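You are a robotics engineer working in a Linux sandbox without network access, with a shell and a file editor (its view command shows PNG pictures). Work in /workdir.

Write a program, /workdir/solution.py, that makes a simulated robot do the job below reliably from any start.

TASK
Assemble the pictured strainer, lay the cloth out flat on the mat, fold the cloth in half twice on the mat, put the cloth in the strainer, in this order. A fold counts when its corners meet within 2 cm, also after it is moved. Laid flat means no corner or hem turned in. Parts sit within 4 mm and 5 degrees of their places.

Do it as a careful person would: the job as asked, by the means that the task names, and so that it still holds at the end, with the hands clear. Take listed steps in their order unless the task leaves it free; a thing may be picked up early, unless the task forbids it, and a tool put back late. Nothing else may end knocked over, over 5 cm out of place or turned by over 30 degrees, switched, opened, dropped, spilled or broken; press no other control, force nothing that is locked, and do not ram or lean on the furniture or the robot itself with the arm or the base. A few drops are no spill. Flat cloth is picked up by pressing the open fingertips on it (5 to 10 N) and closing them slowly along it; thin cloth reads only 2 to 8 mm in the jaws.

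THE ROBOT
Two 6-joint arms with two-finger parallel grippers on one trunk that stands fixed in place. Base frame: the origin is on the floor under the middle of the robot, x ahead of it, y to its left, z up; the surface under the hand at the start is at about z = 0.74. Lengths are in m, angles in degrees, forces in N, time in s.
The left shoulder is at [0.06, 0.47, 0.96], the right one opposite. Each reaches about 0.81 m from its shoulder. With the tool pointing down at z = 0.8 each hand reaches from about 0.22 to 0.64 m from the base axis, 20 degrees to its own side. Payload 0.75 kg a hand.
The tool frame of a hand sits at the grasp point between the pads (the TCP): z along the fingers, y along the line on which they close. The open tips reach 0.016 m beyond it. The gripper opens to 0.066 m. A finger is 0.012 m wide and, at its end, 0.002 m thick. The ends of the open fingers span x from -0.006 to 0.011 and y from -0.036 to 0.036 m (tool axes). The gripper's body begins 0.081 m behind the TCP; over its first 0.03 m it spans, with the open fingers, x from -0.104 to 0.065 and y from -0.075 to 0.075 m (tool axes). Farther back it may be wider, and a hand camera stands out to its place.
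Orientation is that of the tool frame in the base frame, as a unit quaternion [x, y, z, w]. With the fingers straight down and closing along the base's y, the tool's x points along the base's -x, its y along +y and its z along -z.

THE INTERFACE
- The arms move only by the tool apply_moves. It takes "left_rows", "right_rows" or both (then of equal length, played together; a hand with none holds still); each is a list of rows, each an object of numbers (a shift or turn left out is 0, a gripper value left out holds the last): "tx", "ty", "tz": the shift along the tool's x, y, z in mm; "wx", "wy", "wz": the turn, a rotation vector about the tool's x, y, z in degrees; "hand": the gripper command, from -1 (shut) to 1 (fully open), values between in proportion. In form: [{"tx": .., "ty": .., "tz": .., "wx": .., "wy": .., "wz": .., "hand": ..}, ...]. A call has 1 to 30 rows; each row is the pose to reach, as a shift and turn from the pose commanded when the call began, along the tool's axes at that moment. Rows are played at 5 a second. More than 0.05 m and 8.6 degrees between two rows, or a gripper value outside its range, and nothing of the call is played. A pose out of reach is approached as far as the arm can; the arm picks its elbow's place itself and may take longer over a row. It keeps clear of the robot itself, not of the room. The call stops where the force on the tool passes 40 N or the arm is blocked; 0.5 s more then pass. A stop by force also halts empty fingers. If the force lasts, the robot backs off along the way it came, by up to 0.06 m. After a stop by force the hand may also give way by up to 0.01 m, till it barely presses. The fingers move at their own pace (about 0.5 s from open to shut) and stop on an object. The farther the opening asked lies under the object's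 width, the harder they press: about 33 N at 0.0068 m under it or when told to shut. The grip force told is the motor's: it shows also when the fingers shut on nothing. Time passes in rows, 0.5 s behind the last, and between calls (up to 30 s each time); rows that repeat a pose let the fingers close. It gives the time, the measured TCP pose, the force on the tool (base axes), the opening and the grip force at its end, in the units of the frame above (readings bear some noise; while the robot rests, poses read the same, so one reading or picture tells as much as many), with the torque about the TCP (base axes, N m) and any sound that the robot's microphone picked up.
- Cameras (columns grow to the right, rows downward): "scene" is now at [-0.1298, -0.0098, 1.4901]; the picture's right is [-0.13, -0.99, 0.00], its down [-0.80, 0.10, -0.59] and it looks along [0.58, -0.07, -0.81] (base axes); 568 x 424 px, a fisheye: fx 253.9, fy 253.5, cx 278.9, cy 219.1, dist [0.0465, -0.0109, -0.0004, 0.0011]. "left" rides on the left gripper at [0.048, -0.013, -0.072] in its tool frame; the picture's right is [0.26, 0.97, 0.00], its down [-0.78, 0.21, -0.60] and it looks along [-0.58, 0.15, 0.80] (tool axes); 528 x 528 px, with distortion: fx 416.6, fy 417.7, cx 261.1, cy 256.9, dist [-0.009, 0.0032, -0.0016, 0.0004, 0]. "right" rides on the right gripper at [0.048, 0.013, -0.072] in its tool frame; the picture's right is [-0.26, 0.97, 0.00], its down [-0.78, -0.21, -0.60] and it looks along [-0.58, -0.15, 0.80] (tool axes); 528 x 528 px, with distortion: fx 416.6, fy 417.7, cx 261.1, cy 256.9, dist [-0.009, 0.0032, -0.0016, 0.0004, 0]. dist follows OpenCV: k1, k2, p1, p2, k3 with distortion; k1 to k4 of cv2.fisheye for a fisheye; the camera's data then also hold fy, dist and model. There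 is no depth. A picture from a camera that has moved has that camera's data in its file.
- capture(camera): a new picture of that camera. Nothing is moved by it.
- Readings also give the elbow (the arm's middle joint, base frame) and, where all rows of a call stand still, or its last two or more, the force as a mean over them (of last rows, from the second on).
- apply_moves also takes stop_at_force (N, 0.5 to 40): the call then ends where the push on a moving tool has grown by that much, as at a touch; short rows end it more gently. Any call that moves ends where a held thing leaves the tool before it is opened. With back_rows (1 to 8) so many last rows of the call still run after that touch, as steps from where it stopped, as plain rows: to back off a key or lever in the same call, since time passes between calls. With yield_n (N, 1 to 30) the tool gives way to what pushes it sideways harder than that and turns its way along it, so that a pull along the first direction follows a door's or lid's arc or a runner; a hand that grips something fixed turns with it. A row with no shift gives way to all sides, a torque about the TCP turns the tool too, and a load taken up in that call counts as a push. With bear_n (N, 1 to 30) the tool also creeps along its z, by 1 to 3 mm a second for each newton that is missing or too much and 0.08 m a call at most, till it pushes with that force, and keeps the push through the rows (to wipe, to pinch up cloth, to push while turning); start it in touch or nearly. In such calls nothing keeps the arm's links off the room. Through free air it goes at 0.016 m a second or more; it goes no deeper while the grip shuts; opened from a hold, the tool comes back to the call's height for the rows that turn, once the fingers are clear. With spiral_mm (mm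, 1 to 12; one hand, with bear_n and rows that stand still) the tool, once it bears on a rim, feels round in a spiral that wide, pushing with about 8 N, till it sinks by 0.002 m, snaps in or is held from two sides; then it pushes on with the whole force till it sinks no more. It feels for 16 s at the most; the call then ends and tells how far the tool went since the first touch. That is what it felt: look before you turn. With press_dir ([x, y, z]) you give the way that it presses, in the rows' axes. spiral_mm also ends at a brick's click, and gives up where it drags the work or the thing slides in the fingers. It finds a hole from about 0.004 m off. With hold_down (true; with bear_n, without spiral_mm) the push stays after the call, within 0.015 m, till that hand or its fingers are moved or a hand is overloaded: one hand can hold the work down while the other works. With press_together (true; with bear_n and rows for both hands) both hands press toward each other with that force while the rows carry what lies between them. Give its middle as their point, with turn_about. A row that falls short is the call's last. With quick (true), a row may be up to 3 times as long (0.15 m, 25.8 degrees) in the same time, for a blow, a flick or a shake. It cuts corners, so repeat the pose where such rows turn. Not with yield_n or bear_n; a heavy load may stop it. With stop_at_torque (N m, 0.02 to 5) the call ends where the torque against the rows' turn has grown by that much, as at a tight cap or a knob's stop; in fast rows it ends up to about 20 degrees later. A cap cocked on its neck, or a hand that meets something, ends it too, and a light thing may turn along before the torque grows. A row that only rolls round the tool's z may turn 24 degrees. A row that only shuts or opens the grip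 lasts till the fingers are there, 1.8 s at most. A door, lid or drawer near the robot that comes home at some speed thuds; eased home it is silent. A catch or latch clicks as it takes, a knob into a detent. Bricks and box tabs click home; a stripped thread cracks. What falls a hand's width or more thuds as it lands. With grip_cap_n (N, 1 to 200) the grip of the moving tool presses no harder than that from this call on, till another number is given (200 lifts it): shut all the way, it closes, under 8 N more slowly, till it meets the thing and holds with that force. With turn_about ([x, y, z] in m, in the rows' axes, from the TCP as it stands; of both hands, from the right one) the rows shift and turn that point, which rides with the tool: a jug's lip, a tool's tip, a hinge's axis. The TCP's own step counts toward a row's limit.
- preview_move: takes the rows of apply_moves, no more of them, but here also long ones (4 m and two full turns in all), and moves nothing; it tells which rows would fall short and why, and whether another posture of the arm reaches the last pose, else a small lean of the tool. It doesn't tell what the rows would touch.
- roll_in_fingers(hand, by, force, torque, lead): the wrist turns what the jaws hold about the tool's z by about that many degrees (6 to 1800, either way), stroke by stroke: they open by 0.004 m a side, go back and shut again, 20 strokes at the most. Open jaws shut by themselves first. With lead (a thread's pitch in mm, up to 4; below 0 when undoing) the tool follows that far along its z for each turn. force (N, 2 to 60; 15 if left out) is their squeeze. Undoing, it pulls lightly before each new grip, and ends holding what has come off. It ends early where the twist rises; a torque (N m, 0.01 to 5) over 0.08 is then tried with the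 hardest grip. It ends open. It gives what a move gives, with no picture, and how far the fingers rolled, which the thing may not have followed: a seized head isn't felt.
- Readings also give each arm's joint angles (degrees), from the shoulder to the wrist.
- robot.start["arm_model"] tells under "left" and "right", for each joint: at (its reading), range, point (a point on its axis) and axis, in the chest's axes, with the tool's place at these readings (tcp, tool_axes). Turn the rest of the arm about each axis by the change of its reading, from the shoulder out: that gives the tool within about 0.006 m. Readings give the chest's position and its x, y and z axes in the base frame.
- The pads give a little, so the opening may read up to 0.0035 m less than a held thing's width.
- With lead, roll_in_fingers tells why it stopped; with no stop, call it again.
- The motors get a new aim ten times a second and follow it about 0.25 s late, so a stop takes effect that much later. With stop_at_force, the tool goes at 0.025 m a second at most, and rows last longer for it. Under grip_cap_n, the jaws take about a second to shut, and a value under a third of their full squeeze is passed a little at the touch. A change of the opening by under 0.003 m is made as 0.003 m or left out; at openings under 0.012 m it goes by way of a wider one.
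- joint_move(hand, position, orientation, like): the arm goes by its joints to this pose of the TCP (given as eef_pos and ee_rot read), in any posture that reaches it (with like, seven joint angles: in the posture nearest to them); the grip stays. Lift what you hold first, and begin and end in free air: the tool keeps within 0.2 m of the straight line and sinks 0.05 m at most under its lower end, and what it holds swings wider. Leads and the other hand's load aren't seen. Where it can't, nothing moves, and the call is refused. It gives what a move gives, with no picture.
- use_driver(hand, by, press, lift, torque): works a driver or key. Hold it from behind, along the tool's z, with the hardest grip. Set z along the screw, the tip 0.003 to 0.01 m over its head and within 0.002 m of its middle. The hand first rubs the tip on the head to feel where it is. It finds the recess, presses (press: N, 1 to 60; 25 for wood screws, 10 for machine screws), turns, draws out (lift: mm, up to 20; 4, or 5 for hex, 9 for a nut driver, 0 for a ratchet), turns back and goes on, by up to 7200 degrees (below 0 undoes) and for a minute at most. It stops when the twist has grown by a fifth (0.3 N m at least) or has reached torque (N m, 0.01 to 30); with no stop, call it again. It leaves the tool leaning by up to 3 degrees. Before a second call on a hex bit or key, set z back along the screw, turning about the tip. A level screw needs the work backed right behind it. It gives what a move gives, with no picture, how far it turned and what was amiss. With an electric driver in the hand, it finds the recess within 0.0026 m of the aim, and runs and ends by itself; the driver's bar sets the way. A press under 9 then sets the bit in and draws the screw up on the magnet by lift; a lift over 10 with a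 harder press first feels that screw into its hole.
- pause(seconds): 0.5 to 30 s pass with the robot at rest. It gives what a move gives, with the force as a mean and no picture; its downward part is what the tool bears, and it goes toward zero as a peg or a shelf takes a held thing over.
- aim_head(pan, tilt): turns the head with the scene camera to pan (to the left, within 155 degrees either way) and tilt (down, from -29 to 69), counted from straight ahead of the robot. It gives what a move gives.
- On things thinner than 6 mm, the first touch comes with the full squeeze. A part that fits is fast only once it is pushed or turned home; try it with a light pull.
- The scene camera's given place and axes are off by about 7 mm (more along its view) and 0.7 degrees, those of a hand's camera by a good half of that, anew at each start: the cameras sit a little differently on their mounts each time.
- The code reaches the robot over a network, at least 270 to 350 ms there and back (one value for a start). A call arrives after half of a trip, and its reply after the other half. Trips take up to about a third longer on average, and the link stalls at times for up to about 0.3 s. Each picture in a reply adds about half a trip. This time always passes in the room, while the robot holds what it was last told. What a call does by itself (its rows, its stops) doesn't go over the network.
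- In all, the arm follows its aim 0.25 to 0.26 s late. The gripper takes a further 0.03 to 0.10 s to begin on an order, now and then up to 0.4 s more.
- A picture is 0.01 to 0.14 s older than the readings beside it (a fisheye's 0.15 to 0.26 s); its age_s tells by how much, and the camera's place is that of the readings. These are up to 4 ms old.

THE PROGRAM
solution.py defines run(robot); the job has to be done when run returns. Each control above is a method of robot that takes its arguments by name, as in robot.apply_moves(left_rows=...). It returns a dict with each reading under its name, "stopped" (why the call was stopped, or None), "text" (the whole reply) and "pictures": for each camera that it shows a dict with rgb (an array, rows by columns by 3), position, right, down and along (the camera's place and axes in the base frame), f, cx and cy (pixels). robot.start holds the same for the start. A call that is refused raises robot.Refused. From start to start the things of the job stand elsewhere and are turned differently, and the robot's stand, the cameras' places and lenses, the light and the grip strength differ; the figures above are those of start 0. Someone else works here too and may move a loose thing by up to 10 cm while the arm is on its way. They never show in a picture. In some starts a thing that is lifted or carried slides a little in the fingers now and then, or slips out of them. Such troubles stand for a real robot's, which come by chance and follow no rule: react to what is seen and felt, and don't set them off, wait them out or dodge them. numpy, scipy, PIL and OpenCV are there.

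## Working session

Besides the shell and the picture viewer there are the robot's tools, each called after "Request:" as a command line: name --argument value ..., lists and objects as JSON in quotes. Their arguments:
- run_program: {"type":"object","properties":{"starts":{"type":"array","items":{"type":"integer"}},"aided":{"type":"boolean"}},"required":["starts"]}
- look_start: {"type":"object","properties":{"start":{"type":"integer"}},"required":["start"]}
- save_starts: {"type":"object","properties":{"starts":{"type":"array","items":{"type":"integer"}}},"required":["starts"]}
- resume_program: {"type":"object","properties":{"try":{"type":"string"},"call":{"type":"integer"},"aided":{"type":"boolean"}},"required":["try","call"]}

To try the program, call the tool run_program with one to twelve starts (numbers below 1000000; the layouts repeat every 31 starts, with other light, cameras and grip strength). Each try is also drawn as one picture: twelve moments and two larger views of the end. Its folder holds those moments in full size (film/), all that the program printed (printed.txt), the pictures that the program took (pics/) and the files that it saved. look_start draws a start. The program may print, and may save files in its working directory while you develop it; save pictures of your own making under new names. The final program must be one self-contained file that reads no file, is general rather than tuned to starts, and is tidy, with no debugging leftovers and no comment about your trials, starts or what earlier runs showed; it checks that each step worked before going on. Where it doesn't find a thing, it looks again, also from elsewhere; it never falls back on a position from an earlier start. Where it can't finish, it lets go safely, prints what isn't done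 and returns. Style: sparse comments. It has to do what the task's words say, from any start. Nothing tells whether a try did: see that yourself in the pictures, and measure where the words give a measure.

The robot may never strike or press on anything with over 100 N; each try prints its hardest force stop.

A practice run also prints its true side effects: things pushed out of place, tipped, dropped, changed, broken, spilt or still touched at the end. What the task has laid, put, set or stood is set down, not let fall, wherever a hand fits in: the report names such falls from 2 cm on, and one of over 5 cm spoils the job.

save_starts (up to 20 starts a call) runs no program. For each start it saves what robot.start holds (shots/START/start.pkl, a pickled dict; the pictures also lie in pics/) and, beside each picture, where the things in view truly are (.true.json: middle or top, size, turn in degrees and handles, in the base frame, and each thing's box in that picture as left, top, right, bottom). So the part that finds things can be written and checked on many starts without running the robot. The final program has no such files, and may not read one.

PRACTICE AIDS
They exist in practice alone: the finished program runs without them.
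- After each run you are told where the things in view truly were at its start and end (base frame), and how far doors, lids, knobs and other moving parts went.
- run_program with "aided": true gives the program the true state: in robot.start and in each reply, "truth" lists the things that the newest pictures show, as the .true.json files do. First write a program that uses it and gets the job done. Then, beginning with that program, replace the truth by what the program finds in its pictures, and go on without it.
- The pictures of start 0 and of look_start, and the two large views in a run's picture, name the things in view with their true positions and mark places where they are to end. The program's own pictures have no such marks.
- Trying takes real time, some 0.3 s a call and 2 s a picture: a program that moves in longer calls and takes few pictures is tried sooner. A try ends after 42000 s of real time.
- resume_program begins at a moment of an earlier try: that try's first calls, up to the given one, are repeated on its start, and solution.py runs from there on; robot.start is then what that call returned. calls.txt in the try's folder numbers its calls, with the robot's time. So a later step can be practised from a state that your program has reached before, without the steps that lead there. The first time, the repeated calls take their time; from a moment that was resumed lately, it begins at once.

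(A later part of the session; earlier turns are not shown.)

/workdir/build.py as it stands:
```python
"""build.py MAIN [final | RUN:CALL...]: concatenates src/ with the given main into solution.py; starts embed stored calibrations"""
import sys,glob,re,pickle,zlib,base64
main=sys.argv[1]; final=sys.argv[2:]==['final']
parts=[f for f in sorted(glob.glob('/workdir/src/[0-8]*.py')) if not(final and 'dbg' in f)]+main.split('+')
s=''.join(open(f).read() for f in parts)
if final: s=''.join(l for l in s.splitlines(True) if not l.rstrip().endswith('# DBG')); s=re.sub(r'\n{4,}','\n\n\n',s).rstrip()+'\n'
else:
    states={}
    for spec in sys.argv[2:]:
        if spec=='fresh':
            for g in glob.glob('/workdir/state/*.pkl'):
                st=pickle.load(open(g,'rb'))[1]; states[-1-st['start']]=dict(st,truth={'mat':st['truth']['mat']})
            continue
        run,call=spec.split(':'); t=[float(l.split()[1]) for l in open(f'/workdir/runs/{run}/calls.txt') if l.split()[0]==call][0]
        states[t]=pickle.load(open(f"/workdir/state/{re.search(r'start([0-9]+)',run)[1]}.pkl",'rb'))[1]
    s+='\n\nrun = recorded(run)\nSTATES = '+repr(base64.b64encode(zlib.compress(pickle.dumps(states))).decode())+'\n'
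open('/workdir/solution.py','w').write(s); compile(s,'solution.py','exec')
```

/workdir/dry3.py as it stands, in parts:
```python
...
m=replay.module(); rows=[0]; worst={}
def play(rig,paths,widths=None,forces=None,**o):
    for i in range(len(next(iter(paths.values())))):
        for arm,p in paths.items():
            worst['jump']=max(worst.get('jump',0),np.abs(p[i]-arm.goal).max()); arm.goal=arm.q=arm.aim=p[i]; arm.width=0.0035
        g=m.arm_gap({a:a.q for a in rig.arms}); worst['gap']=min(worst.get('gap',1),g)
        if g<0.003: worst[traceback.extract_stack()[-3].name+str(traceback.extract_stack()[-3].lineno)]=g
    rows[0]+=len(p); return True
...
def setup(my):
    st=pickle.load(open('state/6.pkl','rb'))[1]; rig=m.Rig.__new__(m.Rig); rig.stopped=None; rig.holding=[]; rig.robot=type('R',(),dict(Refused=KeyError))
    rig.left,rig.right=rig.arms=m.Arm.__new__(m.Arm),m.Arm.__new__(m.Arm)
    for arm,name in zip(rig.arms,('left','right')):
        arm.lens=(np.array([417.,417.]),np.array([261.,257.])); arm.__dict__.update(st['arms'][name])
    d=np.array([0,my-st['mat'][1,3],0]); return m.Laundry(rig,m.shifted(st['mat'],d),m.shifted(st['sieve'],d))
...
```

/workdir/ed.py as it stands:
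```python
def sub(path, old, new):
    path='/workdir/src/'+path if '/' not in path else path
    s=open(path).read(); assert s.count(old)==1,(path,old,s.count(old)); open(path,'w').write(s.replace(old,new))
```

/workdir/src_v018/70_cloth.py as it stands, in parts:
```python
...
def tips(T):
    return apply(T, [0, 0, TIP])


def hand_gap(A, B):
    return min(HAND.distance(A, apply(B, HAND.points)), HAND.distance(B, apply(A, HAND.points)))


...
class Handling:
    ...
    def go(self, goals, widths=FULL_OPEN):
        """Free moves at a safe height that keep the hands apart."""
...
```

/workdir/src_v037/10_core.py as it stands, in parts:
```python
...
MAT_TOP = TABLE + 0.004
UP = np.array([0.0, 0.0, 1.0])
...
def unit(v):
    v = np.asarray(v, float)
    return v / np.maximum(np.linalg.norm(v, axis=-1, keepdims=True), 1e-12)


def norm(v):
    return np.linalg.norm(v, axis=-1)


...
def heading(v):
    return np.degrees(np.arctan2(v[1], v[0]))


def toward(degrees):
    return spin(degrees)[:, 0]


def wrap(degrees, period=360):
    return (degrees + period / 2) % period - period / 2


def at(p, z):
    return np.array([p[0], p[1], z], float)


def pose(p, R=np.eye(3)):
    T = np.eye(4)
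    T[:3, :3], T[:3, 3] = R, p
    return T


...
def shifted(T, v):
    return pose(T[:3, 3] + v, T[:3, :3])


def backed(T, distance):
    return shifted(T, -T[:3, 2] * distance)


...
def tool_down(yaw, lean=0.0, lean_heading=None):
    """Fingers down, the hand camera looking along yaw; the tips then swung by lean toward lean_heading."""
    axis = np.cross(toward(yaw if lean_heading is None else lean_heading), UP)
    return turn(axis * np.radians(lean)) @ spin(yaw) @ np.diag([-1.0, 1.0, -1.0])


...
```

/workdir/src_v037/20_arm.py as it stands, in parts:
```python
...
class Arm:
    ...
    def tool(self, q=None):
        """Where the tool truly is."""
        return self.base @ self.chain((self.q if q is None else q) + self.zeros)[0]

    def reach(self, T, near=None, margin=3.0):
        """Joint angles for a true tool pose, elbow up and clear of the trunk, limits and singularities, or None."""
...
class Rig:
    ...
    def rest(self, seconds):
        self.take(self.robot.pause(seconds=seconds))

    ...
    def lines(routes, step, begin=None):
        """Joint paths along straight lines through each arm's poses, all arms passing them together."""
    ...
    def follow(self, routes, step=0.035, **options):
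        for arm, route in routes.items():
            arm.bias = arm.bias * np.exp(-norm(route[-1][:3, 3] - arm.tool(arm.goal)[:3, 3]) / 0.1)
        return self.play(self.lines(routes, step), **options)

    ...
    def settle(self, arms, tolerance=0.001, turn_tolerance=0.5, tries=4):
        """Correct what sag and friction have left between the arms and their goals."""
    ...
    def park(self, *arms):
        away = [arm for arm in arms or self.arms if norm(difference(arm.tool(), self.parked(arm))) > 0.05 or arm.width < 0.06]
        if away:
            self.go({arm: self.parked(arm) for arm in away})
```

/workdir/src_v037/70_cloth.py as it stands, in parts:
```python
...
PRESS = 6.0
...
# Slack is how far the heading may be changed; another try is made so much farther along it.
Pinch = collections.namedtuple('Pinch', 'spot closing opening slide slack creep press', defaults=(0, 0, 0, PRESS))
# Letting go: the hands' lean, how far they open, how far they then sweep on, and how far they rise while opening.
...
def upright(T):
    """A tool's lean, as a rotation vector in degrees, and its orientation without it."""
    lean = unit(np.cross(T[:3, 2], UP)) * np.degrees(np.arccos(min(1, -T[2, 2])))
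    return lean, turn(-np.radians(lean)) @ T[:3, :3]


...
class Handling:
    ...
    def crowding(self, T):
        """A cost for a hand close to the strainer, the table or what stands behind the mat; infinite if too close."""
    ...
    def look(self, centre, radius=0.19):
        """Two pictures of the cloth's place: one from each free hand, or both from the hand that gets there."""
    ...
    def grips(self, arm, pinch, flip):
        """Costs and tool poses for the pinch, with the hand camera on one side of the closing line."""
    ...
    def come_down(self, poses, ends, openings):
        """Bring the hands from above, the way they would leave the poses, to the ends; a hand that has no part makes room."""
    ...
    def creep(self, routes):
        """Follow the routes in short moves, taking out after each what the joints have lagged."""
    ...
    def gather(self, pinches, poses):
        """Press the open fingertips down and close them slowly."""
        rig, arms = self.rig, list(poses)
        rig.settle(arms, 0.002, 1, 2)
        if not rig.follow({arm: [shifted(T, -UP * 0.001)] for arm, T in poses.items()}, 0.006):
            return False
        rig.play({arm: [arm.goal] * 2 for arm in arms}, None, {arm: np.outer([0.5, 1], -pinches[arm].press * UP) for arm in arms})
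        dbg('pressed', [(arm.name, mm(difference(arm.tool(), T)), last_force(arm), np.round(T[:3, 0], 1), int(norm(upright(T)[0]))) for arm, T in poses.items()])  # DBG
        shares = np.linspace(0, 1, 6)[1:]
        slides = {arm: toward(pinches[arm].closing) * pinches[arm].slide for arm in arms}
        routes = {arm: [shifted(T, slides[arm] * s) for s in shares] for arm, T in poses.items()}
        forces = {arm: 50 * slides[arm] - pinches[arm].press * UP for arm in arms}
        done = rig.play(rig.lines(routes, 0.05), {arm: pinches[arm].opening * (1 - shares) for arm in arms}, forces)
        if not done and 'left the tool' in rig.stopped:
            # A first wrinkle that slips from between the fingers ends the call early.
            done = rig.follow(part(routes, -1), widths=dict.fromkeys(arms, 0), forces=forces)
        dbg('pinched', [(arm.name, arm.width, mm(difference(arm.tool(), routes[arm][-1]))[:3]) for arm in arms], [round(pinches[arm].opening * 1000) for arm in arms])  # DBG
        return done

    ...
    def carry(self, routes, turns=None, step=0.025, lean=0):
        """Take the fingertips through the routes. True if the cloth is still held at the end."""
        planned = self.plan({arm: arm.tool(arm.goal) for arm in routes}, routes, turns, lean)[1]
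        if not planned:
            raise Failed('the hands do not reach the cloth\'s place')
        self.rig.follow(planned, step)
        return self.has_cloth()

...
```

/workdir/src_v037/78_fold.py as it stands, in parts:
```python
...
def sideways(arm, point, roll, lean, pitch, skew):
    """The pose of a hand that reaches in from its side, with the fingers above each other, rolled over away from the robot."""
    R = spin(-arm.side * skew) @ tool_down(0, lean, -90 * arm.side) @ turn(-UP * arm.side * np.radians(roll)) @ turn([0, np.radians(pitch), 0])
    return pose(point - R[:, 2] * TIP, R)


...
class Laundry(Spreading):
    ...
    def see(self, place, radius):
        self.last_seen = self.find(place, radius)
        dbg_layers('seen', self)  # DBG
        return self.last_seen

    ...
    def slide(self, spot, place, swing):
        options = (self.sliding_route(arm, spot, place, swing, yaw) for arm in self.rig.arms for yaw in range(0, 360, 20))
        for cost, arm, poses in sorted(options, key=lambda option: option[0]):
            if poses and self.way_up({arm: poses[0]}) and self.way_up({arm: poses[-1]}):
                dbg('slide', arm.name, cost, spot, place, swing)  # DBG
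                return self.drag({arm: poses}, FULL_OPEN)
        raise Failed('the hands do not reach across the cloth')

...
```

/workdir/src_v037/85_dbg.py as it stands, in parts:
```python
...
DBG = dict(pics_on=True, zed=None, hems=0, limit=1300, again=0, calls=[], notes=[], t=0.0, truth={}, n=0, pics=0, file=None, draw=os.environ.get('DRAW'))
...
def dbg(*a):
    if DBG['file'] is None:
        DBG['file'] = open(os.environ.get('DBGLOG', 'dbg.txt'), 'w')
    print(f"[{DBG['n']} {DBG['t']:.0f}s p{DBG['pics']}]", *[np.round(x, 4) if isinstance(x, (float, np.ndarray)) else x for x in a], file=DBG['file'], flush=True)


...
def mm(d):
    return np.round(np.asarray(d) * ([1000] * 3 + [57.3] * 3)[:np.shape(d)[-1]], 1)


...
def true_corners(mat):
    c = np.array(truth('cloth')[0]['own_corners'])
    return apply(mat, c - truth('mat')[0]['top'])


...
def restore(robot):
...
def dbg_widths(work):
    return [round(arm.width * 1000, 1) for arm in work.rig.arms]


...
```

```bash
cd /workdir && for s in 0 4 7 8 10 12 13 15; do ls runs/037_start$s/state.pkl && cp runs/037_start$s/state.pkl state/$s.pkl; done; python3 sumr.py 037 4 7 15 0 13 | cut -c1-220 | tail -90; sed -n 1,110p src/10_core.py
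```

```text
runs/037_start0/state.pkl
runs/037_start4/state.pkl
runs/037_start7/state.pkl
runs/037_start12/state.pkl
runs/037_start13/state.pkl
runs/037_start15/state.pkl
== runs/037_start4
 => p51 0.28 a0.28
206/336s/p51 open_out Cl off4 P2.2 kite0.42 a0.42 33@0.27 P7.8 str0.300 kite0.47 a0.48 10@0.21 P0.0 P2.0 str0.217 kite0.39 a0.37 28@0.19 P2.9 str0.195 => p57 0.82 [z 1 5 4 1 s 276 230 230 252] a0.87
288/514s/p57 lay_by_corners (1.65 near T 0, 1) STOP:slip P2.2/1.5 => p59 0.98 [z 1 1 4 15 s 277 267 273 256] a1.05
310/563s/p59 square_up D0 -2>0 P0.0/0.0
319/584s/p59 square_up D1 2>0 P0.0/0.0 => p61 0.99 [z 1 1 3 15 s 275 272 273 263]
332/608s/p61 square_up D1 3>10 P0.0/0.0 => p63 1.0 [z 1 1 3 13 s 276 273 274 270] FLAT
348/640s/p64 fold_once P2.0/2.1 => p66 held[2,0,3] free[-4,-2,8] z[8,16,12,9] most 276 F1[274 136 284 141]11
364/681s/p66 turn_strip => p68 held[0,-1,2] free[-3,3,8] z[8,16,9,7] most 276 F1[138 279 136 277]8
384/723s/p68 fold_again clamp[2.2,2.7] => p75 held[-3,-5,-6] free[-2,0,7] z[5,12,17,23] most 20 F1[139 144 135 138]4
420/785s/p75 pat P0.0 => p77 held[1,-2,-2] free[-2,-1,5] z[4,9,8,10] most 9 F2[141 142 141 138]3 F2[141 142 141 138]3
436/814s/p78 slide => p82 held[-1,-2,-2] free[-1,2,4] z[-2,2,2,4] most 8 F2[138 141 138 143]5
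457/847s/p82 lift_into_sieve clamp[65.7,3.6] => p88 held[-1,-6,-1] free[-3,2,3] z[59,62,65,66] most 9 F2[132 112 134 143]10 in sieve 0.0898 0.2362 False
== runs/037_start7
 => p57 0.25 a0.26
242/381s/p57 open_out Cl off4 P2.5 kite0.43 a0.45 24@0.24 P8.3 str0.275 kite0.55 a0.53 16@0.19 P0.0 P0.0 P2.5 str0.200 => p62 0.83 [z 1 1 29 10 s 272 234 208 270] a0.88
312/535s/p62 lay_by_corners (1.49 near T 1, 1) P2.3/2.2 => p66 0.98 [z 3 3 1 20 s 276 275 263 257] a1.04
334/592s/p66 square_up D0 -3>0 P0.0/0.0
344/615s/p66 square_up D1 3>10 P0.0/0.0 => p68 1.0 [z 2 4 1 19 s 277 275 269 261] FLAT
357/640s/p69 fold_once P2.1/2.1 => p71 held[2,2,1] free[-18,-9,20] z[1,21,2,1] most 275 F1[278 140 277 142]6
372/676s/p71 turn_strip => p73 held[1,0,2] free[-11,16,20] z[1,21,-1,-3] most 274 F1[136 276 138 280]3
393/718s/p73 fold_again clamp[2.2,1.7] FALSE => p77 held[2,0,4] free[-13,15,20] z[1,21,1,-3] most 276 F1[135 279 137 280]3
418/757s/p77 turn_strip => p79 held[2,0,4] free[-11,16,20] z[1,21,1,-3] most 274 F1[136 277 139 279]3
434/786s/p79 fold_again clamp[0.0,2.6] FALSE => p83 held[0,0,6] free[-11,16,20] z[1,21,3,-3] most 272 F1[133 277 140 277]6
459/824s/p83 fold_again clamp[0.0,2.8] FALSE => p87 held[0,0,6] free[-12,16,20] z[1,21,3,-3] most 273 F1[136 279 139 280]4
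484/864s/p87 fold_again clamp[2.1,2.7] => p92 held[1,-9,-2] free[-8,8,15] z[1,16,22,24] most 28 F1[137 136 141 145]5
516/916s/p92 pat P0.0 => p94 held[3,-7,-5] free[-5,3,10] z[1,11,14,19] most 21 F2[137 134 143 145]4 F2[137 134 143 145]4
531/945s/p95 slide => p97 held[-6,-3,-7] free[3,5,10] z[-3,7,8,15] most 22 F2[142 143 140 139]7
551/982s/p97 lift_into_sieve clamp[65.9,1.8] FALSE => p101 held[-5,-4,-6] free[3,4,11] z[-3,8,10,16] most 24 F2[141 143 141 139]8
576/1020s/p101 lift_into_sieve clamp[65.9,3.2] => p107 held[-2,-2,-7] free[-18,20,7] z[59,66,63,70] most 36 F2[134 103 147 139]14 in sieve 0.0929 0.2294 False
== runs/037_start15
 => p50 0.32 a0.34
194/336s/p50 open_out Cl off4 P2.7 kite0.29 a0.31 42@0.22 P2.3 str0.282 kite0.55 a0.51 18@0.19 P1.5 str0.222 => p55 0.8 [z 3 1 20 1 s 273 253 246 191] a0.85
257/474s/p55 lay_by_corners (1.30 near T 2, 1) P2.3/2.3 => p57 0.97 [z 3 11 15 14 s 274 260 270 261] a1.04
276/520s/p57 square_up D0 -1>0 P0.0/0.0
285/541s/p57 square_up D1 1>0 P0.0/0.0 => p61 0.97 [z 3 12 14 13 s 274 264 272 270] FLAT
304/576s/p62 fold_once P2.7/2.3 => p64 held[-9,-3,21] free[-1,-7,13] z[1,14,22,1] most 279 F1[274 137 284 137]8
321/614s/p64 turn_strip => p66 held[-6,8,22] free[-7,0,14] z[1,15,19,-3] most 280 F1[130 281 133 282]14
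341/657s/p66 fold_again clamp[2.3,0.0] FALSE => p70 held[-1,14,25] free[-7,1,14] z[1,15,22,-3] most 275 F1[134 281 135 276]5
366/698s/p70 turn_strip => p72 held[0,13,24] free[-7,1,13] z[2,15,21,-3] most 274 F1[132 279 134 278]10
381/726s/p72 fold_again clamp[2.3,0.0] FALSE => p76 held[-1,12,23] free[-7,1,13] z[2,15,20,-3] most 275 F1[136 280 135 280]6
406/766s/p76 fold_again clamp[2.7,0.0] FALSE => p80 held[0,13,23] free[-7,1,13] z[2,15,20,-3] most 275 F1[136 280 134 281]6
431/807s/p80 fold_again clamp[2.7,0.0] FALSE => p84 held[-2,12,23] free[-7,1,13] z[2,15,20,-3] most 276 F1[132 281 133 278]10
456/848s/p84 fold_again clamp[2.3,2.3] => p89 held[-75,69,-14] free[-6,0,14] z[1,15,5,19] most 124
487/901s/p89 pat P0.0 => p91 held[-79,69,-14] free[-6,1,14] z[1,15,5,19] most 124 F2[139 137 131 142]5 F2[139 137 131 142]5
500/930s/p92 slide => p94 held[98,43,-8] free[1,6,13] z[-3,10,6,14] most 124 F2[142 136 141 143]6
518/961s/p94 lift_into_sieve clamp[65.7,3.4] => p102 held[101,30,-2] free[0,6,14] z[59,73,74,76] most 137 F2[155 133 137 147]8 in sieve 0.0996 0.2809 False
== runs/037_start0
 => p53 0.27 a0.28
209/362s/p53 open_out Cl off5 P1.8 kite0.41 a0.38 21@0.31 P1.8 str0.356 kite0.53 a0.54 21@0.20 P0.0 P1.6 str0.225 kite0.62 a0.60 83@0.25 P0.0 P2.1 str0.289 => p59 0.51 a0.55
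301/544s/p59 lay_by_corners (3.46 near T 0, 11) P2.1/2.1 => p61 0.81 [z 1 1 8 8 s 272 176 272 231] a0.88
321/592s/p61 lay_by_corners (1.42 near T 1, 0) P2.1/5.7 => p63 0.95 [z 1 5 1 15 s 274 271 272 254] a0.98
340/642s/p63 lay_by_corners (1.62 near T 2, 1) P2.3/2.3 => p67 0.98 [z 1 4 13 16 s 275 267 274 259] a1.05
361/692s/p67 square_up D0 -5>0 P0.0/0.0
370/713s/p67 square_up D1 5>12 P0.0/0.0 => p71 1.0 [z 1 1 10 16 s 276 272 276 264] FLAT
389/746s/p72 fold_once P2.1/2.1 => p74 held[-2,-2,11] free[-11,-3,11] z[9,20,12,1] most 278 F1[274 139 282 142]8
404/786s/p74 turn_strip => p76 held[-3,2,14] free[-5,10,11] z[9,20,11,-3] most 278 F1[136 279 135 281]5
423/826s/p76 fold_again clamp[2.1,3.4] => p81 held[7,-25,-18] free[-2,-1,7] z[3,10,8,26] most 31 F1[137 134 145 142]10
453/876s/p81 pat P0.0 => p83 held[4,-18,-21] free[-1,-1,4] z[2,6,5,26] most 27 F2[136 134 146 141]14 AGAIN => p83 0.27 a0.26 OVERTIME
== runs/037_start13
 => p77 0.25 a0.26
368/603s/p77 open_out Cl off4 P2.5 kite0.4 a0.40 20@0.28 P8.7 str0.310 kite0.5 a0.48 18@0.20 P0.0 P1.7 STOP:slip FALSE => p83 0.56 a0.59
426/728s/p83 lay_by_corners (1.19 near T 9, 1) P2.0/2.0 => p87 0.97 [z 11 9 9 1 s 268 268 269 272] a1.04
450/782s/p87 lay_by_corners (1.60 near T 1, 1) P2.5/8.1 => p89 0.98 [z 8 2 1 15 s 272 276 270 265] a1.05
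469/838s/p89 square_up D1 -6>0 P0.0/0.0
476/858s/p89 square_up D0 6>13 P0.0/0.0 => p93 1.0 [z 8 2 1 10 s 275 276 276 273] FLAT
493/888s/p94 fold_once P2.0/7.0 => p96 held[5,4,1] free[1,2,14] z[1,15,3,2] most 278 F1[278 136 284 143]9
509/930s/p96 turn_strip => p98 held[3,-4,3] free[2,-1,14] z[1,15,0,-3] most 278 F1[140 281 137 279]11
530/974s/p98 fold_again clamp[2.5,2.8] => p103 held[2,-16,-8] free[3,-3,6] z[1,7,13,21] most 24 F1[140 139 143 139]4
562/1028s/p103 pat P0.0 => p105 held[1,-10,-7] free[3,-3,5] z[1,6,11,18] most 18 F2[140 139 143 139]4 F2[140 139 143 139]4
577/1057s/p106 slide => p110 held[-8,2,-8] free[-5,-1,4] z[-3,1,4,12] most 16 F2[140 140 138 142]4
597/1092s/p110 lift_into_sieve clamp[66.1,3.9] => p118 held[-1,-3,-6] free[0,-7,1] z[59,60,62,68] most 15 F2[119 108 141 136]14 in sieve 0.0915 0.2124 False
"""Assemble the strainer, lay the cloth flat, fold it twice and put it in the strainer."""
import collections
import contextlib
import functools
import itertools

import cv2
import numpy as np
from scipy.ndimage import map_coordinates, maximum_filter1d
from scipy.spatial.transform import Rotation

TABLE = 0.74
MAT_TOP = TABLE + 0.004
UP = np.array([0.0, 0.0, 1.0])


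class Failed(Exception):
    """A step that could not be completed."""


# ---------------------------------------------------------------- geometry

def unit(v):
    v = np.asarray(v, float)
    return v / np.maximum(np.linalg.norm(v, axis=-1, keepdims=True), 1e-12)


def norm(v):
    return np.linalg.norm(v, axis=-1)


def turn(rotvec):
    return cv2.Rodrigues(np.asarray(rotvec, float))[0]


def rotvec(R):
    return Rotation.from_matrix(R).as_rotvec()


def spin(degrees):
    return turn(UP * np.radians(degrees))


def heading(v):
    return np.degrees(np.arctan2(v[1], v[0]))


def toward(degrees):
    return spin(degrees)[:, 0]


def wrap(degrees, period=360):
    return (degrees + period / 2) % period - period / 2


def at(p, z):
    return np.array([p[0], p[1], z], float)


def pose(p, R=np.eye(3)):
    T = np.eye(4)
    T[:3, :3], T[:3, 3] = R, p
    return T


def apply(T, points):
    return np.asarray(points, float) @ T[:3, :3].T + T[:3, 3]


def inverse(T):
    return pose(-T[:3, :3].T @ T[:3, 3], T[:3, :3].T)


def shifted(T, v):
    return pose(T[:3, 3] + v, T[:3, :3])


def backed(T, distance):
    return shifted(T, -T[:3, 2] * distance)


def nudged(T, x):
    """T shifted by x[:3] and turned about its own origin by x[3:], in base axes."""
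    return pose(T[:3, 3] + x[:3], turn(x[3:]) @ T[:3, :3])


def difference(A, B):
    """The nudge that takes B to A."""
    return np.r_[A[:3, 3] - B[:3, 3], rotvec(A[:3, :3] @ B[:3, :3].T)]


def orthonormal(M):
    U, _, V = np.linalg.svd(np.asarray(M, float))
    return U @ V


def tool_down(yaw, lean=0.0, lean_heading=None):
    """Fingers down, the hand camera looking along yaw; the tips then swung by lean toward lean_heading."""
    axis = np.cross(toward(yaw if lean_heading is None else lean_heading), UP)
    return turn(axis * np.radians(lean)) @ spin(yaw) @ np.diag([-1.0, 1.0, -1.0])


def least_squares(residuals, x, scale=1.0, steps=5):
    """Gauss-Newton with Cauchy weights; x is in units of its prior spread about zero."""
    x = np.array(x, float)
    for _ in range(steps):
        r = residuals(x)
        J = np.stack([(residuals(x + 1e-3 * e) - r) / 1e-3 for e in np.eye(len(x))], 1)
        w = 1 / (1 + (r / scale) ** 2)
        x -= np.linalg.solve(J.T @ (J * w[:, None]) + np.eye(len(x)), J.T @ (w * r) + x)ls: cannot access 'runs/037_start8/state.pkl': No such file or directory
ls: cannot access 'runs/037_start10/state.pkl': No such file or directory
```

```bash
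cd /workdir && cat dry8.py | head -60; cat dry3.py | head -80; cat pp.py | head -30; sed -n 430,440p runs/037_start4/calls.txt
```

```text
from dry3 import *
mys=[float(a) for a in sys.argv[1:] if a[-1].isdigit() and a[0] in '-0'] or (-0.05,0,0.05,0.1); names=[a for a in sys.argv[1:] if a[0].isalpha()]
for my in mys:
    w=setup(my); p=w.place; nxt=[None]; m.Sight=lambda *a,**k:nxt[0]
    def corner(k):
        def f():
            way=np.array([0,1.,0]); sd=np.cross(m.UP,way); tip=np.array([0.42,min(my,-.01)+k,0])
            kite=made([q[:2] for q in(tip,tip+(way+sd)*.08,tip+way*.3,tip+(way-sd)*.08)])
            tri=made([(p[0]+.05,p[1]+.17),(p[0]-.15,p[1]+0.0),(p[0]+.05,p[1]-.17)]); flat=made(rect(p,.135,.135,2)); seq=iter([kite,kite,tri,flat,flat])
            m.Sight=lambda *a,**k:next(seq)
            w.look(np.array([0.6,my+0.33,0.74])); return w.open_out(made([(0.68,my+0.38),(0.58,my+0.39),(0.55,my+0.3),(0.57,my+0.25),(0.6,my+0.23),(0.66,my+0.27)]).corners,False)
        return f
    def hem(poly,k=0):
        s=made(poly); w.look(s.middle); return w.lay_by_corners(s,[q for q in s.pairs() if not k or (q[1].place+q[2].place)[0]*k>2*k*s.middle[0]+.1][:3],m.HEM_GRIPS[0])
    def sq(k):
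        def f():
            q=np.array(rect(p,.135,.135,2)); q[2:,1]+=0.02*(1-2*k); w.look(p); return w.square_up(made(q),k)
        return f
    strip=p-m.AWAY*.03
    s0=made(rect(strip,.069,.137,1)); shift,swing=w.strip_errors(s0.quad()); c=strip+shift
    s1=lambda d=(0,0,0),a=0:made(rect(c+d,.137,.069,m.STRIP_HEADING+a))
    pk=lambda c,a:made(rect(c,.069,.069,a)); c2=c+m.toward(m.STRIP_HEADING)*.068
    c3=m.at([w.edge_x(my+.035)-.038+.0814,my+.035],m.MAT_TOP)
    steps=dict(corner=corner(0),tri=lambda:hem([(0.30,my+0.2),(0.30,my-0.12),(0.385,my-0.173),(0.53,my+0.057)]),far=lambda:hem(rect(p,.135,.135),1),near=lambda:hem(rect(p,.135,.135),-1),
        sq0=sq(0),sq1=sq(1),
        **{f'onmat_{i}':(lambda d=d:(w.look(p),w.draw_on_mat(made(rect(p+d,.136,.136,4))))[1]) for i,d in enumerate([(-.04,0,0),(0,.04,0),(0,-.04,0),(.04,0,0)])},
        one=lambda:(w.look(p),w.fold_once(made(rect(p,.136,.136,2)),strip))[1],
        turn=lambda:(w.look(strip,.17),w.turn_strip(s0))[1],
        turn_2=lambda:(w.look(strip,.17),w.turn_strip(made(rect(strip+[.012,.01,0],.069,.137,-4))))[1],
        turn_3=lambda:(w.look(strip,.17),w.turn_strip(made(rect(strip-[.012,.01,0],.069,.137,5))))[1],
        turn_b=lambda:(w.look(c,.17),w.turn_strip(s1((.012,0,0),6)))[1],
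        two=lambda:(w.look(c,.17),w.fold_again(s1(),.002))[1],
        two_l=lambda:(w.look(c,.17),w.fold_again(s1((.005,.011,0),3.5),.002))[1],
        two_r=lambda:(w.look(c,.17),w.fold_again(s1((-.005,-.011,0),-3.5),.002))[1],
        two_r2=lambda:(w.look(c,.17),w.fold_again(s1((-.005,-.011,0),3.5),.002))[1],
        two_back=lambda:(w.look(c,.17),w.fold_again(s1(),.004))[1],
        pat=lambda:(w.look(c2,.12),w.pat(pk(c2,6)))[1],
        slide=lambda:(w.look(c2,.12),w.slide(c2,c3,-108))[1],slide_b=lambda:(w.look(c3,.12),w.slide(c3+[.01,0,0],c3,8))[1],
        stow=lambda:(w.look(c3,.12),w.lift_into_sieve(pk(c3,-12),.003))[1],stow_l=lambda:(w.look(c3,.12),w.lift_into_sieve(pk(c3+[0,.019,0],-6),.003))[1],
        stow_r=lambda:(w.look(c3,.12),w.lift_into_sieve(pk(c3-[0,.019,0],-18),.003))[1],
        look=lambda:w.look(w.sieve[:3,3],.12) and True)
    for name,f in steps.items():
        if names and name not in names and name.split('_')[0] not in names: continue
        m.Sight=lambda *a,**k:None; TAUT[0]=0.33; rows[0]=0; worst.clear(); t=time.time(); m.dbg('=====',my,name)
        try: r=f()
        except m.Failed as e: r='FAILED '+str(e); m.dbg(traceback.format_exc()); w.rig.holding=[]
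        if w.rig.holding: w.put_down()
        print(my,name,r if isinstance(r,(bool,str)) else '-','rows',rows[0],'cpu %.1f'%(time.time()-t),{k:round(float(v),3) for k,v in worst.items()},flush=True)
"""dry3.py [steps]: plans every cloth step kinematically on made-up outlines, for each place of the mat"""
import sys,os,pickle,time,numpy as np,cv2,replay,traceback
os.environ['DBGLOG']='/tmp/dbg.txt'
m=replay.module(); rows=[0]; worst={}
def play(rig,paths,widths=None,forces=None,**o):
    for i in range(len(next(iter(paths.values())))):
        for arm,p in paths.items():
            worst['jump']=max(worst.get('jump',0),np.abs(p[i]-arm.goal).max()); arm.goal=arm.q=arm.aim=p[i]; arm.width=0.0035
        g=m.arm_gap({a:a.q for a in rig.arms}); worst['gap']=min(worst.get('gap',1),g)
        if g<0.003: worst[traceback.extract_stack()[-3].name+str(traceback.extract_stack()[-3].lineno)]=g
    rows[0]+=len(p); return True
def sync(rig,arm,q): arm.goal=arm.q=arm.aim=q; arm.lost=False
def stretch(w,width):
    w.through(w.line(m.at([0.45,w.place[1]+.015],1.01),TAUT[0])); return TAUT[0]
TAUT=[0.33]; m.Laundry.stretch=stretch; m.DBG['draw']=None
m.Rig.play=play; m.Rig.sync=sync; m.Rig.rest=lambda *a:None; m.Rig.settle=lambda *a:True; m.Rig.look=lambda rig,arm=None:None; m.last_force=lambda a:0
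Real=m.Sight
def made(poly):
    s=Real.__new__(Real); poly=np.array(poly,float); s.plan=plan=m.Plan(m.at(poly.mean(0),m.MAT_TOP+0.001),0.3,0.3,0.001)
    mask=np.zeros(plan.shape,np.uint8); cv2.fillPoly(mask,[np.int32(np.round(plan.cell(poly)[:,::-1]))],1); s.mask=mask>0
    s.outline=plan.place(cv2.findContours(mask,0,1)[0][0][:,0,::-1]); s.points=plan.points[s.mask]; s.maps=[]
    s.area=s.mask.sum()*1e-6/m.SIDE**2; s.found=s.whole=True; s.middle=s.points.mean(0); s.shading=lambda p:0.02; s.unlike_corner=lambda *a:0.5; s.seen=np.ones(plan.shape,np.uint8); return s
def setup(my):
    st=pickle.load(open('state/6.pkl','rb'))[1]; rig=m.Rig.__new__(m.Rig); rig.stopped=None; rig.holding=[]; rig.robot=type('R',(),dict(Refused=KeyError))
    rig.left,rig.right=rig.arms=m.Arm.__new__(m.Arm),m.Arm.__new__(m.Arm)
    for arm,name in zip(rig.arms,('left','right')):
        arm.lens=(np.array([417.,417.]),np.array([261.,257.])); arm.__dict__.update(st['arms'][name])
    d=np.array([0,my-st['mat'][1,3],0]); return m.Laundry(rig,m.shifted(st['mat'],d),m.shifted(st['sieve'],d))
def rect(c,hx,hy,a=0): return [(c+m.spin(a)@[x,y,0])[:2] for x,y in ((-hx,hy),(-hx,-hy),(hx,-hy),(hx,hy))]
"""pp.py cols scale RUN_startN:p,p ... : montage of my p-numbered pictures -> v/a.png (hand pictures turned upright with -r)"""
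import sys,glob,cv2,numpy as np
rot='-r' in sys.argv; a=[x for x in sys.argv[1:] if x!='-r']; cols,scale=int(a[0]),float(a[1]); ims=[]
for spec in a[2:]:
    run,ps=spec.split(':'); fs=[f for f in sorted(glob.glob(f'runs/{run}/pics/*.png')) if not f.split('/')[-1].startswith('000')]
    for p in ps.split(','):
        im=cv2.imread(fs[int(p)-1])
        if 'scene' in fs[int(p)-1]: im=cv2.resize(im[110:320,175:385],(528,528),interpolation=cv2.INTER_CUBIC)
        elif rot: im=np.ascontiguousarray(im[::-1,::-1])
        im=cv2.resize(im,None,fx=scale,fy=scale,interpolation=cv2.INTER_AREA); cv2.putText(im,f"{run.split('start')[1]}:p{p}",(4,16),0,0.55,(0,255,255),2); ims.append(im)
while len(ims)%cols: ims.append(ims[0]*0)
cv2.imwrite('v/a.png',np.vstack([np.hstack(ims[i:i+cols]) for i in range(0,len(ims),cols)]))
430 805.9 s apply_moves
431 808.5 s apply_moves
432 808.8 s capture
433 810.2 s apply_moves
434 810.5 s capture
435 813.7 s apply_moves
436 814.0 s capture
437 817.7 s apply_moves
438 820.2 s apply_moves
439 822.0 s apply_moves
440 823.0 s apply_moves
```

```bash
cd /workdir && cp -r src src_v039 && python3 - <<'E'
from ed import sub
sub('70_cloth.py',"Pinch = collections.namedtuple('Pinch', 'spot closing opening slide slack creep press', defaults=(0, 0, 0, PRESS))","Pinch = collections.namedtuple('Pinch', 'spot closing opening slide slack creep press gap', defaults=(0, 0, 0, PRESS, 0))")
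sub('70_cloth.py',"done = rig.play(rig.lines(routes, 0.05), {arm: pinches[arm].opening * (1 - shares) for arm in arms}, forces)",
"widths = {arm: pinch.opening + (pinch.gap - pinch.opening) * shares for arm, pinch in pinches.items()}\n        done = rig.play(rig.lines(routes, 0.05), widths, forces)")
sub('70_cloth.py',"widths=dict.fromkeys(arms, 0), forces=forces)","widths={arm: widths[arm][-1] for arm in arms}, forces=forces)")
E
cat > exp/arch.py <<'E'


def rel(tag, work, origin, out):
    c = true_corners(work.mat) - at(origin, MAT_TOP)
    c = c @ np.c_[out, np.cross(UP, out), UP]
    order = DBG.setdefault('order', np.argsort(c[:, 2]))
    dbg('R', tag, np.round(c[order] * 1000).astype(int).tolist(), 'most', int(1000 * norm(c[:, None] - c[None]).max()), dbg_widths(work))


def beak(work, arm, corner, way, lean, marks):
    across = np.cos(np.radians(lean)) * way + np.sin(np.radians(lean)) * UP
    skew = -arm.side * wrap(heading(way) + 90 * arm.side)
    return [sideways(arm, at(corner, MAT_TOP + z) + way * inward + across * (width / 2 + 0.002), 0, lean, 0, skew) for inward, z, width in marks]


def try_arch(work, corner, out, inset, opening, gap, press, reach_in=0.006, wide=0.045, lean=55, take=True):
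    rig = work.rig
    left, right = rig.arms
    marks = [(-0.03, 0.13, wide), (-0.028, 0.006, wide), (-0.015, 0.004, wide), (reach_in, 0.004, wide)]
    shut = [(reach_in + 0.02 * s, 0.004 + 0.016 * s, wide * (1 - s)) for s in (0.25, 0.5, 0.7, 0.85, 1)]
    route = beak(work, right, corner, -out, lean, marks + shut)
    dbg('beak', [right.reach(T, margin=2) is not None for T in route], [round(work.crowding(T), 2) for T in route])
    pinch = Pinch(corner - out * inset, heading(out) + 90, opening, press=press, gap=gap)
    options = [o for flip in (90, -90) for o in work.grips(left, pinch, flip) if all(hand_gap(o[1], T) > 0.002 for T in route[1:])]
    dbg('options', [(round(o[0], 1), int(norm(upright(o[1])[0])), round(min(hand_gap(o[1], T) for T in route[1:]), 3)) for o in options])
    T = min(options, key=lambda o: o[0] - 100 * min(0.01, min(hand_gap(o[1], T) for T in route[1:])))[1]
    rel('before', work, corner, out)
    work.come_down({left: T}, {left: backed(T, 0.016)}, {left: opening})
    rig.holding = [left]
    rig.go({right: route[0]}, wide)
    rig.follow({right: route[1:2]}, 0.02)
    rig.settle([right], 0.0015, 0.7, 2)
    rig.look(right)
    work.gather({left: pinch}, {left: T})
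    rel('arched', work, corner, out)
    rig.look(right); rig.look(left)
    if not take:
        return T, route
    work.creep({right: route[2:4]})
    rel('under', work, corner, out)
    rig.look(right)
    paths = rig.lines({right: route[4:]}, 0.05)
    rig.play(paths, {right: np.interp(np.linspace(0, 4, len(paths[right])), range(5), [m[2] for m in shut])})
    rel('clamped', work, corner, out)
    dbg('tips', mm((tips(right.tool()) - at(corner, MAT_TOP)) @ np.c_[out, np.cross(UP, out), UP]))
    rig.look(right); rig.look(left)
    rig.holding = [right]
    rig.follow({left: [shifted(T, UP * 0.002)]}, widths={left: gap + 0.008})
    rig.follow({left: [backed(T, 0.05), shifted(backed(T, 0.06), UP * 0.08)]}, 0.018)
    rel('handed', work, corner, out)
    rig.look(right)
    return T, route
E
cat > exp/a1.py <<'E'


def run(robot):
    rig, mat, sieve = restore(robot)
    work = Laundry(rig, mat, sieve)
    sight = work.see(work.middle + [0, 0.03, 0], 0.12)
    quad = sight.quad()
    middle = quad.mean(0)
    loose = min(quad, key=lambda p: norm(p - true_corners(mat).mean(0)))
    swing = wrap(-115 - heading(loose - middle))
    if abs(swing) > 20:
        place = at([0.44, work.middle[1] + 0.06], MAT_TOP)
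        work.slide(middle, place, swing)
        sight = work.see(place, 0.12)
        quad = sight.quad()
        middle = quad.mean(0)
        loose = min(quad, key=lambda p: norm(p - true_corners(mat).mean(0)))
    dbg('READY', loose, heading(loose - middle))
    out = unit(loose - middle)
    T, route = try_arch(work, loose, out, *VARIANT)
    rig.park(rig.left)
    first = tips(route[-1])
    work.carry({rig.right: [first + UP * 0.05 - out * 0.01, first + UP * 0.2 - out * 0.06]}, lean=np.cross(-out, UP) * 45, step=0.018)
    rig.rest(0.8)
    rel('lifted', work, tips(rig.right.tool()), out)
    rig.look(rig.right); rig.look()


VARIANT = 0.045, 0.056, 0.026, 6
E
python3 build.py exp/arch.py+exp/a1.py 037_start4:436 && cat > dry11.py <<'E'
from dry3 import *
m.rel=lambda *a:None
for my in (-0.05,0,0.05,0.1):
  for h in (-115,):
    w=setup(my); c=m.at([0.44,my+0.06],m.MAT_TOP); out=m.toward(h)
    m.Sight=lambda *a,**k:None
    w.look(c,.12); worst.clear()
    try: m.try_arch(w,c+out*.097,out,*m.VARIANT); print(my,h,worst)
    except Exception as e: print(my,h,repr(e))
E
python3 dry11.py; grep -E "beak|options" /tmp/dbg.txt | cut -c1-400
```

```text
-0.05 -115 Failed("the hands are in each other's way")
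0 -115 Failed("the hands are in each other's way")
0.05 -115 Failed("the hands are in each other's way")
0.1 -115 Failed("the hands are in each other's way")
[0 0s p0] beak [True, False, False, False, False, False, False, False, False] [np.float64(0.0), np.float64(0.33), np.float64(0.0), np.float64(0.0), np.float64(0.0), np.float64(0.0), np.float64(0.0), np.float64(0.0), np.float64(0.0)]
[0 0s p0] options [(np.float64(3.6), 44, np.float64(0.035)), (np.float64(3.0), 40, np.float64(0.034)), (np.float64(2.8), 36, np.float64(0.031)), (np.float64(2.6), 32, np.float64(0.028)), (np.float64(2.4), 28, np.float64(0.022)), (np.float64(2.2), 24, np.float64(0.017)), (np.float64(2.0), 20, np.float64(0.011)), (np.float64(1.7), 24, np.float64(0.009)), (np.float64(1.9), 27, np.float64(0.019)), (np
[0 0s p0] beak [True, False, False, False, False, False, False, False, False] [np.float64(0.0), np.float64(0.33), np.float64(0.0), np.float64(0.0), np.float64(0.0), np.float64(0.0), np.float64(0.0), np.float64(0.0), np.float64(0.0)]
[0 0s p0] options [(np.float64(3.6), 44, np.float64(0.035)), (np.float64(3.0), 40, np.float64(0.034)), (np.float64(2.8), 36, np.float64(0.031)), (np.float64(2.6), 32, np.float64(0.028)), (np.float64(2.4), 28, np.float64(0.022)), (np.float64(2.2), 24, np.float64(0.017)), (np.float64(2.0), 20, np.float64(0.011)), (np.float64(1.8), 16, np.float64(0.004)), (np.float64(1.7), 24, np.float64(0.009)), (np
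[0 0s p0] beak [True, False, False, False, False, False, False, False, False] [np.float64(0.0), np.float64(0.33), np.float64(0.0), np.float64(0.0), np.float64(0.0), np.float64(0.0), np.float64(0.0), np.float64(0.0), np.float64(0.0)]
[0 0s p0] options [(np.float64(3.6), 44, np.float64(0.035)), (np.float64(2.9), 40, np.float64(0.034)), (np.float64(2.7), 36, np.float64(0.031)), (np.float64(2.5), 32, np.float64(0.028)), (np.float64(2.3), 28, np.float64(0.022)), (np.float64(2.1), 24, np.float64(0.017)), (np.float64(1.9), 20, np.float64(0.011)), (np.float64(1.7), 16, np.float64(0.004)), (np.float64(1.8), 24, np.float64(0.009)), (np
[0 0s p0] beak [True, False, False, False, False, False, False, False, False] [np.float64(0.0), np.float64(0.33), np.float64(0.0), np.float64(0.0), np.float64(0.0), np.float64(0.0), np.float64(0.0), np.float64(0.0), np.float64(0.0)]
[0 0s p0] options [(np.float64(3.5), 44, np.float64(0.035)), (np.float64(2.9), 40, np.float64(0.034)), (np.float64(2.7), 36, np.float64(0.031)), (np.float64(2.5), 32, np.float64(0.028)), (np.float64(2.3), 28, np.float64(0.022)), (np.float64(2.1), 24, np.float64(0.017)), (np.float64(1.9), 20, np.float64(0.011)), (np.float64(1.7), 16, np.float64(0.004)), (np.float64(1.8), 24, np.float64(0.009)), (np
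```

```bash
cd /workdir && cat > dry12.py <<'E'
from dry3 import *
marks=[(-0.028,0.006,.045),(0.006,0.004,.045),(0.026,0.02,0)]
def beak(arm,corner,way,lean,flip):
    across=np.cos(np.radians(lean))*way+np.sin(np.radians(lean))*m.UP
    R=m.tool_down(m.heading(way)+flip,lean,m.heading(way))
    return [m.pose(m.at(corner,m.MAT_TOP+z)+way*i+across*(wd/2+.002)-R[:,2]*m.TIP,R) for i,z,wd in marks]
for my in (-0.05,0.1):
  w=setup(my)
  for arm in w.rig.arms:
    print('my',my,arm.name,'headings',list(range(40,161,15)))
    for x,dy in itertools.product((0.29,0.34,0.40,0.46,0.52),(-0.09,-0.02,0.1) if arm.side<0 else (0.1,)) if (itertools:=m.itertools) else 0:
        row=[]
        for h in range(40,161,15):
            s=''
            for flip in (90*arm.side,-90*arm.side):
                best=0
                for lean in (60,55,50,45,40,35):
                    if all(arm.reach(T,margin=2) is not None and w.crowding(T)<0.9 for T in beak(arm,m.at([x,my+dy],0),m.toward(-arm.side*h),lean,flip)): best=lean;break
                s+='%2d/'%best if best else ' ./'
            row.append(s[:-1])
        print('  x %.2f dy %5.2f '%(x,dy),'  '.join(row))
E
sed -i 's/for x,dy in itertools.product(\(.*\)) if (itertools:=m.itertools) else 0:/for x,dy in m.itertools.product(\1):/' dry12.py && python3 dry12.py
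```

```text
my -0.05 left headings [40, 55, 70, 85, 100, 115, 130, 145, 160]
  x 0.29 dy  0.10   ./ .   ./ .   ./ .  45/ .  60/60  60/60  60/60  60/60  60/60
  x 0.34 dy  0.10  45/45   ./ .  40/40  55/55  60/60  60/60  60/60  60/60  50/50
  x 0.40 dy  0.10   ./35   ./ .  45/45  60/60  60/60  60/60  60/60  45/45   ./ .
  x 0.46 dy  0.10  35/35  35/35  55/55  60/60  60/60  60/60  40/40   ./ .   ./ .
  x 0.52 dy  0.10  35/35  50/50  60/60  60/60  40/60   ./ .   ./ .   ./ .   ./ .
my -0.05 right headings [40, 55, 70, 85, 100, 115, 130, 145, 160]
  x 0.29 dy -0.09   ./ .   ./ .   ./ .   ./ .   ./ .   ./ .   ./ .  40/45  60/40
  x 0.29 dy -0.02   ./ .   ./ .   ./ .  50/ .  60/60  60/60  60/55  60/60  60/60
  x 0.29 dy  0.10   ./ .  35/ .  35/ .  50/ .  60/60  60/60  60/60  60/60   ./ .
  x 0.34 dy -0.09   ./ .   ./ .   ./ .   ./ .   ./ .   ./ .   ./ .  45/40  60/40
  x 0.34 dy -0.02  40/40   ./ .  40/40  60/60  60/60  60/55  60/55  60/60  55/55
  x 0.34 dy  0.10  35/45  35/35  40/40  60/60  60/60  60/60  60/60  35/35   ./ .
  x 0.40 dy -0.09   ./ .   ./ .   ./ .   ./ .   ./ .   ./ .   ./ .   ./ .  50/40
  x 0.40 dy -0.02  35/35   ./ .  50/50  60/60  60/60  60/55  60/55  55/55  35/35
  x 0.40 dy  0.10  55/55  40/40  50/50  60/60  60/60  60/60   ./ .   ./ .   ./ .
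  x 0.46 dy -0.09   ./ .   ./ .   ./ .   ./ .   ./ .   ./ .  35/35  45/40   ./ .
  x 0.46 dy -0.02  35/35  40/40  55/60  60/60  60/60  60/55  50/50   ./ .   ./ .
  x 0.46 dy  0.10  55/55  40/40  60/60  60/60  60/60   ./ .   ./ .   ./ .   ./ .
  x 0.52 dy -0.09  35/35   ./ .   ./ .   ./ .   ./ .   ./45   ./35   ./ .   ./ .
  x 0.52 dy -0.02  35/35  50/50  60/60  60/60  40/60   ./40   ./ .   ./ .   ./ .
  x 0.52 dy  0.10  50/50  50/45  60/60   ./ .   ./ .   ./ .   ./ .   ./ .   ./ .
my 0.1 left headings [40, 55, 70, 85, 100, 115, 130, 145, 160]
  x 0.29 dy  0.10   ./ .   ./ .   ./ .  60/ .  60/60  60/60  60/60  60/60  60/60
  x 0.34 dy  0.10   ./ .   ./ .  40/40  60/60  60/60  60/60  60/60  60/60  60/60
  x 0.40 dy  0.10   ./ .  35/35  55/55  60/60  60/60  60/60  60/60  60/60  55/55
  x 0.46 dy  0.10   ./ .  45/45  60/60  60/60  60/60  60/60  55/60  50/50  40/40
  x 0.52 dy  0.10   ./ .  55/55  60/60  60/60  40/60   ./60   ./40   ./ .   ./ .
my 0.1 right headings [40, 55, 70, 85, 100, 115, 130, 145, 160]
  x 0.29 dy -0.09   ./ .  35/ .   ./ .   ./ .   ./ .   ./ .   ./ .  40/45  50/40
  x 0.29 dy -0.02   ./ .  35/ .  35/ .  55/ .  60/60  60/60  60/55  45/45   ./ .
  x 0.29 dy  0.10   ./ .   ./ .  45/ .  60/ .   ./ .   ./ .   ./ .   ./ .   ./ .
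  x 0.34 dy -0.09  35/45   ./35   ./ .   ./ .   ./ .   ./ .   ./ .  45/40   ./ .
  x 0.34 dy -0.02  40/45  40/40  40/40  60/60  60/60  60/55  50/50   ./ .   ./ .
  x 0.34 dy  0.10   ./ .   ./ .   ./ .   ./ .   ./ .   ./ .   ./ .   ./ .   ./ .
  x 0.40 dy -0.09   ./ .   ./ .   ./ .   ./ .   ./ .   ./ .   ./ .   ./ .   ./ .
  x 0.40 dy -0.02  55/60  40/40  50/45  60/60  60/60   ./ .   ./ .   ./ .   ./ .
  x 0.40 dy  0.10   ./ .   ./ .   ./ .   ./ .   ./ .   ./ .   ./ .   ./ .   ./ .
  x 0.46 dy -0.09  40/40   ./ .   ./ .   ./ .   ./ .   ./ .   ./ .   ./ .   ./ .
  x 0.46 dy -0.02  45/55  45/45  55/60  60/60   ./ .   ./ .   ./ .   ./ .   ./ .
  x 0.46 dy  0.10   ./ .   ./ .   ./ .   ./ .   ./ .   ./ .   ./ .   ./ .   ./ .
  x 0.52 dy -0.09  35/35   ./ .   ./ .   ./ .   ./ .   ./ .   ./ .   ./ .   ./ .
  x 0.52 dy -0.02   ./55   ./ .   ./ .   ./ .   ./ .   ./ .   ./ .   ./ .   ./ .
  x 0.52 dy  0.10   ./ .   ./ .   ./ .   ./ .   ./ .   ./ .   ./ .   ./ .   ./ .
```

```bash
cd /workdir && sed -i 's/wrap(-115 - heading/wrap(-92 - heading/; s/at(\[0.44, work.middle\[1\] + 0.06\]/at([0.39, work.middle[1] + 0.08]/' exp/a1.py && sed -i 's/(-115,)/(-92,)/; s/\[0.44,my+0.06\]/[0.39,my+0.08]/' dry11.py && python3 build.py exp/arch.py+exp/a1.py 037_start4:436 && python3 dry11.py; grep -E "beak|options" /tmp/dbg.txt | sed 's/np.float64//g' | cut -c1-400
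```

```text
-0.05 -92 Failed("the hands are in each other's way")
0 -92 Failed("the hands are in each other's way")
0.05 -92 Failed("the hands are in each other's way")
0.1 -92 Failed("the hands are in each other's way")
[0 0s p0] beak [True, True, True, True, True, True, True, True, True] [(0.0), (0.0), (0.0), (0.0), (0.0), (0.0), (0.0), (0.0), (0.0)]
[0 0s p0] options [((3.8), 44, (0.035)), ((3.2), 40, (0.034)), ((3.0), 36, (0.031)), ((2.8), 31, (0.028)), ((2.6), 28, (0.022)), ((2.4), 24, (0.017)), ((2.2), 19, (0.011)), ((2.0), 15, (0.004)), ((1.5), 24, (0.009)), ((1.7), 28, (0.019)), ((1.9), 31, (0.028)), ((2.1), 36, (0.031)), ((2.3), 40, (0.034)), ((2.5), 44, (0.035))]
[0 0s p0] beak [True, True, True, True, True, True, True, True, True] [(0.0), (0.0), (0.0), (0.0), (0.0), (0.0), (0.0), (0.0), (0.0)]
[0 0s p0] options [((3.8), 44, (0.035)), ((3.2), 40, (0.034)), ((3.0), 36, (0.031)), ((2.8), 31, (0.028)), ((2.6), 28, (0.022)), ((2.4), 24, (0.017)), ((2.2), 19, (0.011)), ((2.0), 15, (0.004)), ((1.5), 24, (0.009)), ((1.7), 28, (0.019)), ((1.9), 31, (0.028)), ((2.1), 36, (0.031)), ((2.3), 40, (0.034)), ((2.5), 44, (0.035))]
[0 0s p0] beak [True, True, True, True, True, True, True, True, True] [(0.0), (0.0), (0.0), (0.0), (0.0), (0.0), (0.0), (0.0), (0.0)]
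[0 0s p0] options [((3.8), 44, (0.035)), ((3.2), 40, (0.034)), ((3.0), 36, (0.031)), ((2.8), 31, (0.028)), ((2.6), 28, (0.022)), ((2.4), 24, (0.017)), ((2.2), 19, (0.011)), ((2.0), 15, (0.004)), ((1.5), 24, (0.009)), ((1.7), 28, (0.019)), ((1.9), 31, (0.028)), ((2.1), 36, (0.031)), ((2.3), 40, (0.034)), ((2.5), 44, (0.035))]
[0 0s p0] beak [True, True, True, True, True, True, True, True, True] [(0.0), (0.0), (0.0), (0.0), (0.0), (0.0), (0.0), (0.0), (0.0)]
[0 0s p0] options [((3.7), 44, (0.035)), ((3.1), 40, (0.034)), ((2.9), 36, (0.031)), ((2.7), 31, (0.028)), ((2.5), 28, (0.022)), ((2.3), 24, (0.017)), ((2.1), 19, (0.011)), ((1.9), 15, (0.004)), ((1.6), 24, (0.009)), ((1.8), 28, (0.019)), ((2.0), 31, (0.028)), ((2.2), 36, (0.031)), ((2.4), 40, (0.034)), ((2.6), 44, (0.035))]
```

```bash
cd /workdir && sed -i 's/marks = \[(-0.03, 0.13, wide)/marks = [(-0.09, 0.125, wide)/' exp/arch.py && python3 build.py exp/arch.py+exp/a1.py 037_start4:436 && python3 dry11.py; grep -E "beak" /tmp/dbg.txt | sed 's/np.float64//g' | cut -c1-400
```

```text
-0.05 -92 {'jump': np.float64(0.1199079502497945), 'gap': np.float64(0.0091043507748952)}
0 -92 {'jump': np.float64(0.1356888252005808), 'gap': np.float64(0.009104384025962989)}
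0.05 -92 {'jump': np.float64(0.15943000564075072), 'gap': np.float64(0.00910444319405708)}
0.1 -92 {'jump': np.float64(0.17780893646601625), 'gap': np.float64(0.009104675326290515)}
[0 0s p0] beak [True, True, True, True, True, True, True, True, True] [(0.0), (0.0), (0.0), (0.0), (0.0), (0.0), (0.0), (0.0), (0.0)]
[0 0s p0] beak [True, True, True, True, True, True, True, True, True] [(0.0), (0.0), (0.0), (0.0), (0.0), (0.0), (0.0), (0.0), (0.0)]
[0 0s p0] beak [True, True, True, True, True, True, True, True, True] [(0.0), (0.0), (0.0), (0.0), (0.0), (0.0), (0.0), (0.0), (0.0)]
[0 0s p0] beak [True, True, True, True, True, True, True, True, True] [(0.0), (0.0), (0.0), (0.0), (0.0), (0.0), (0.0), (0.0), (0.0)]
```

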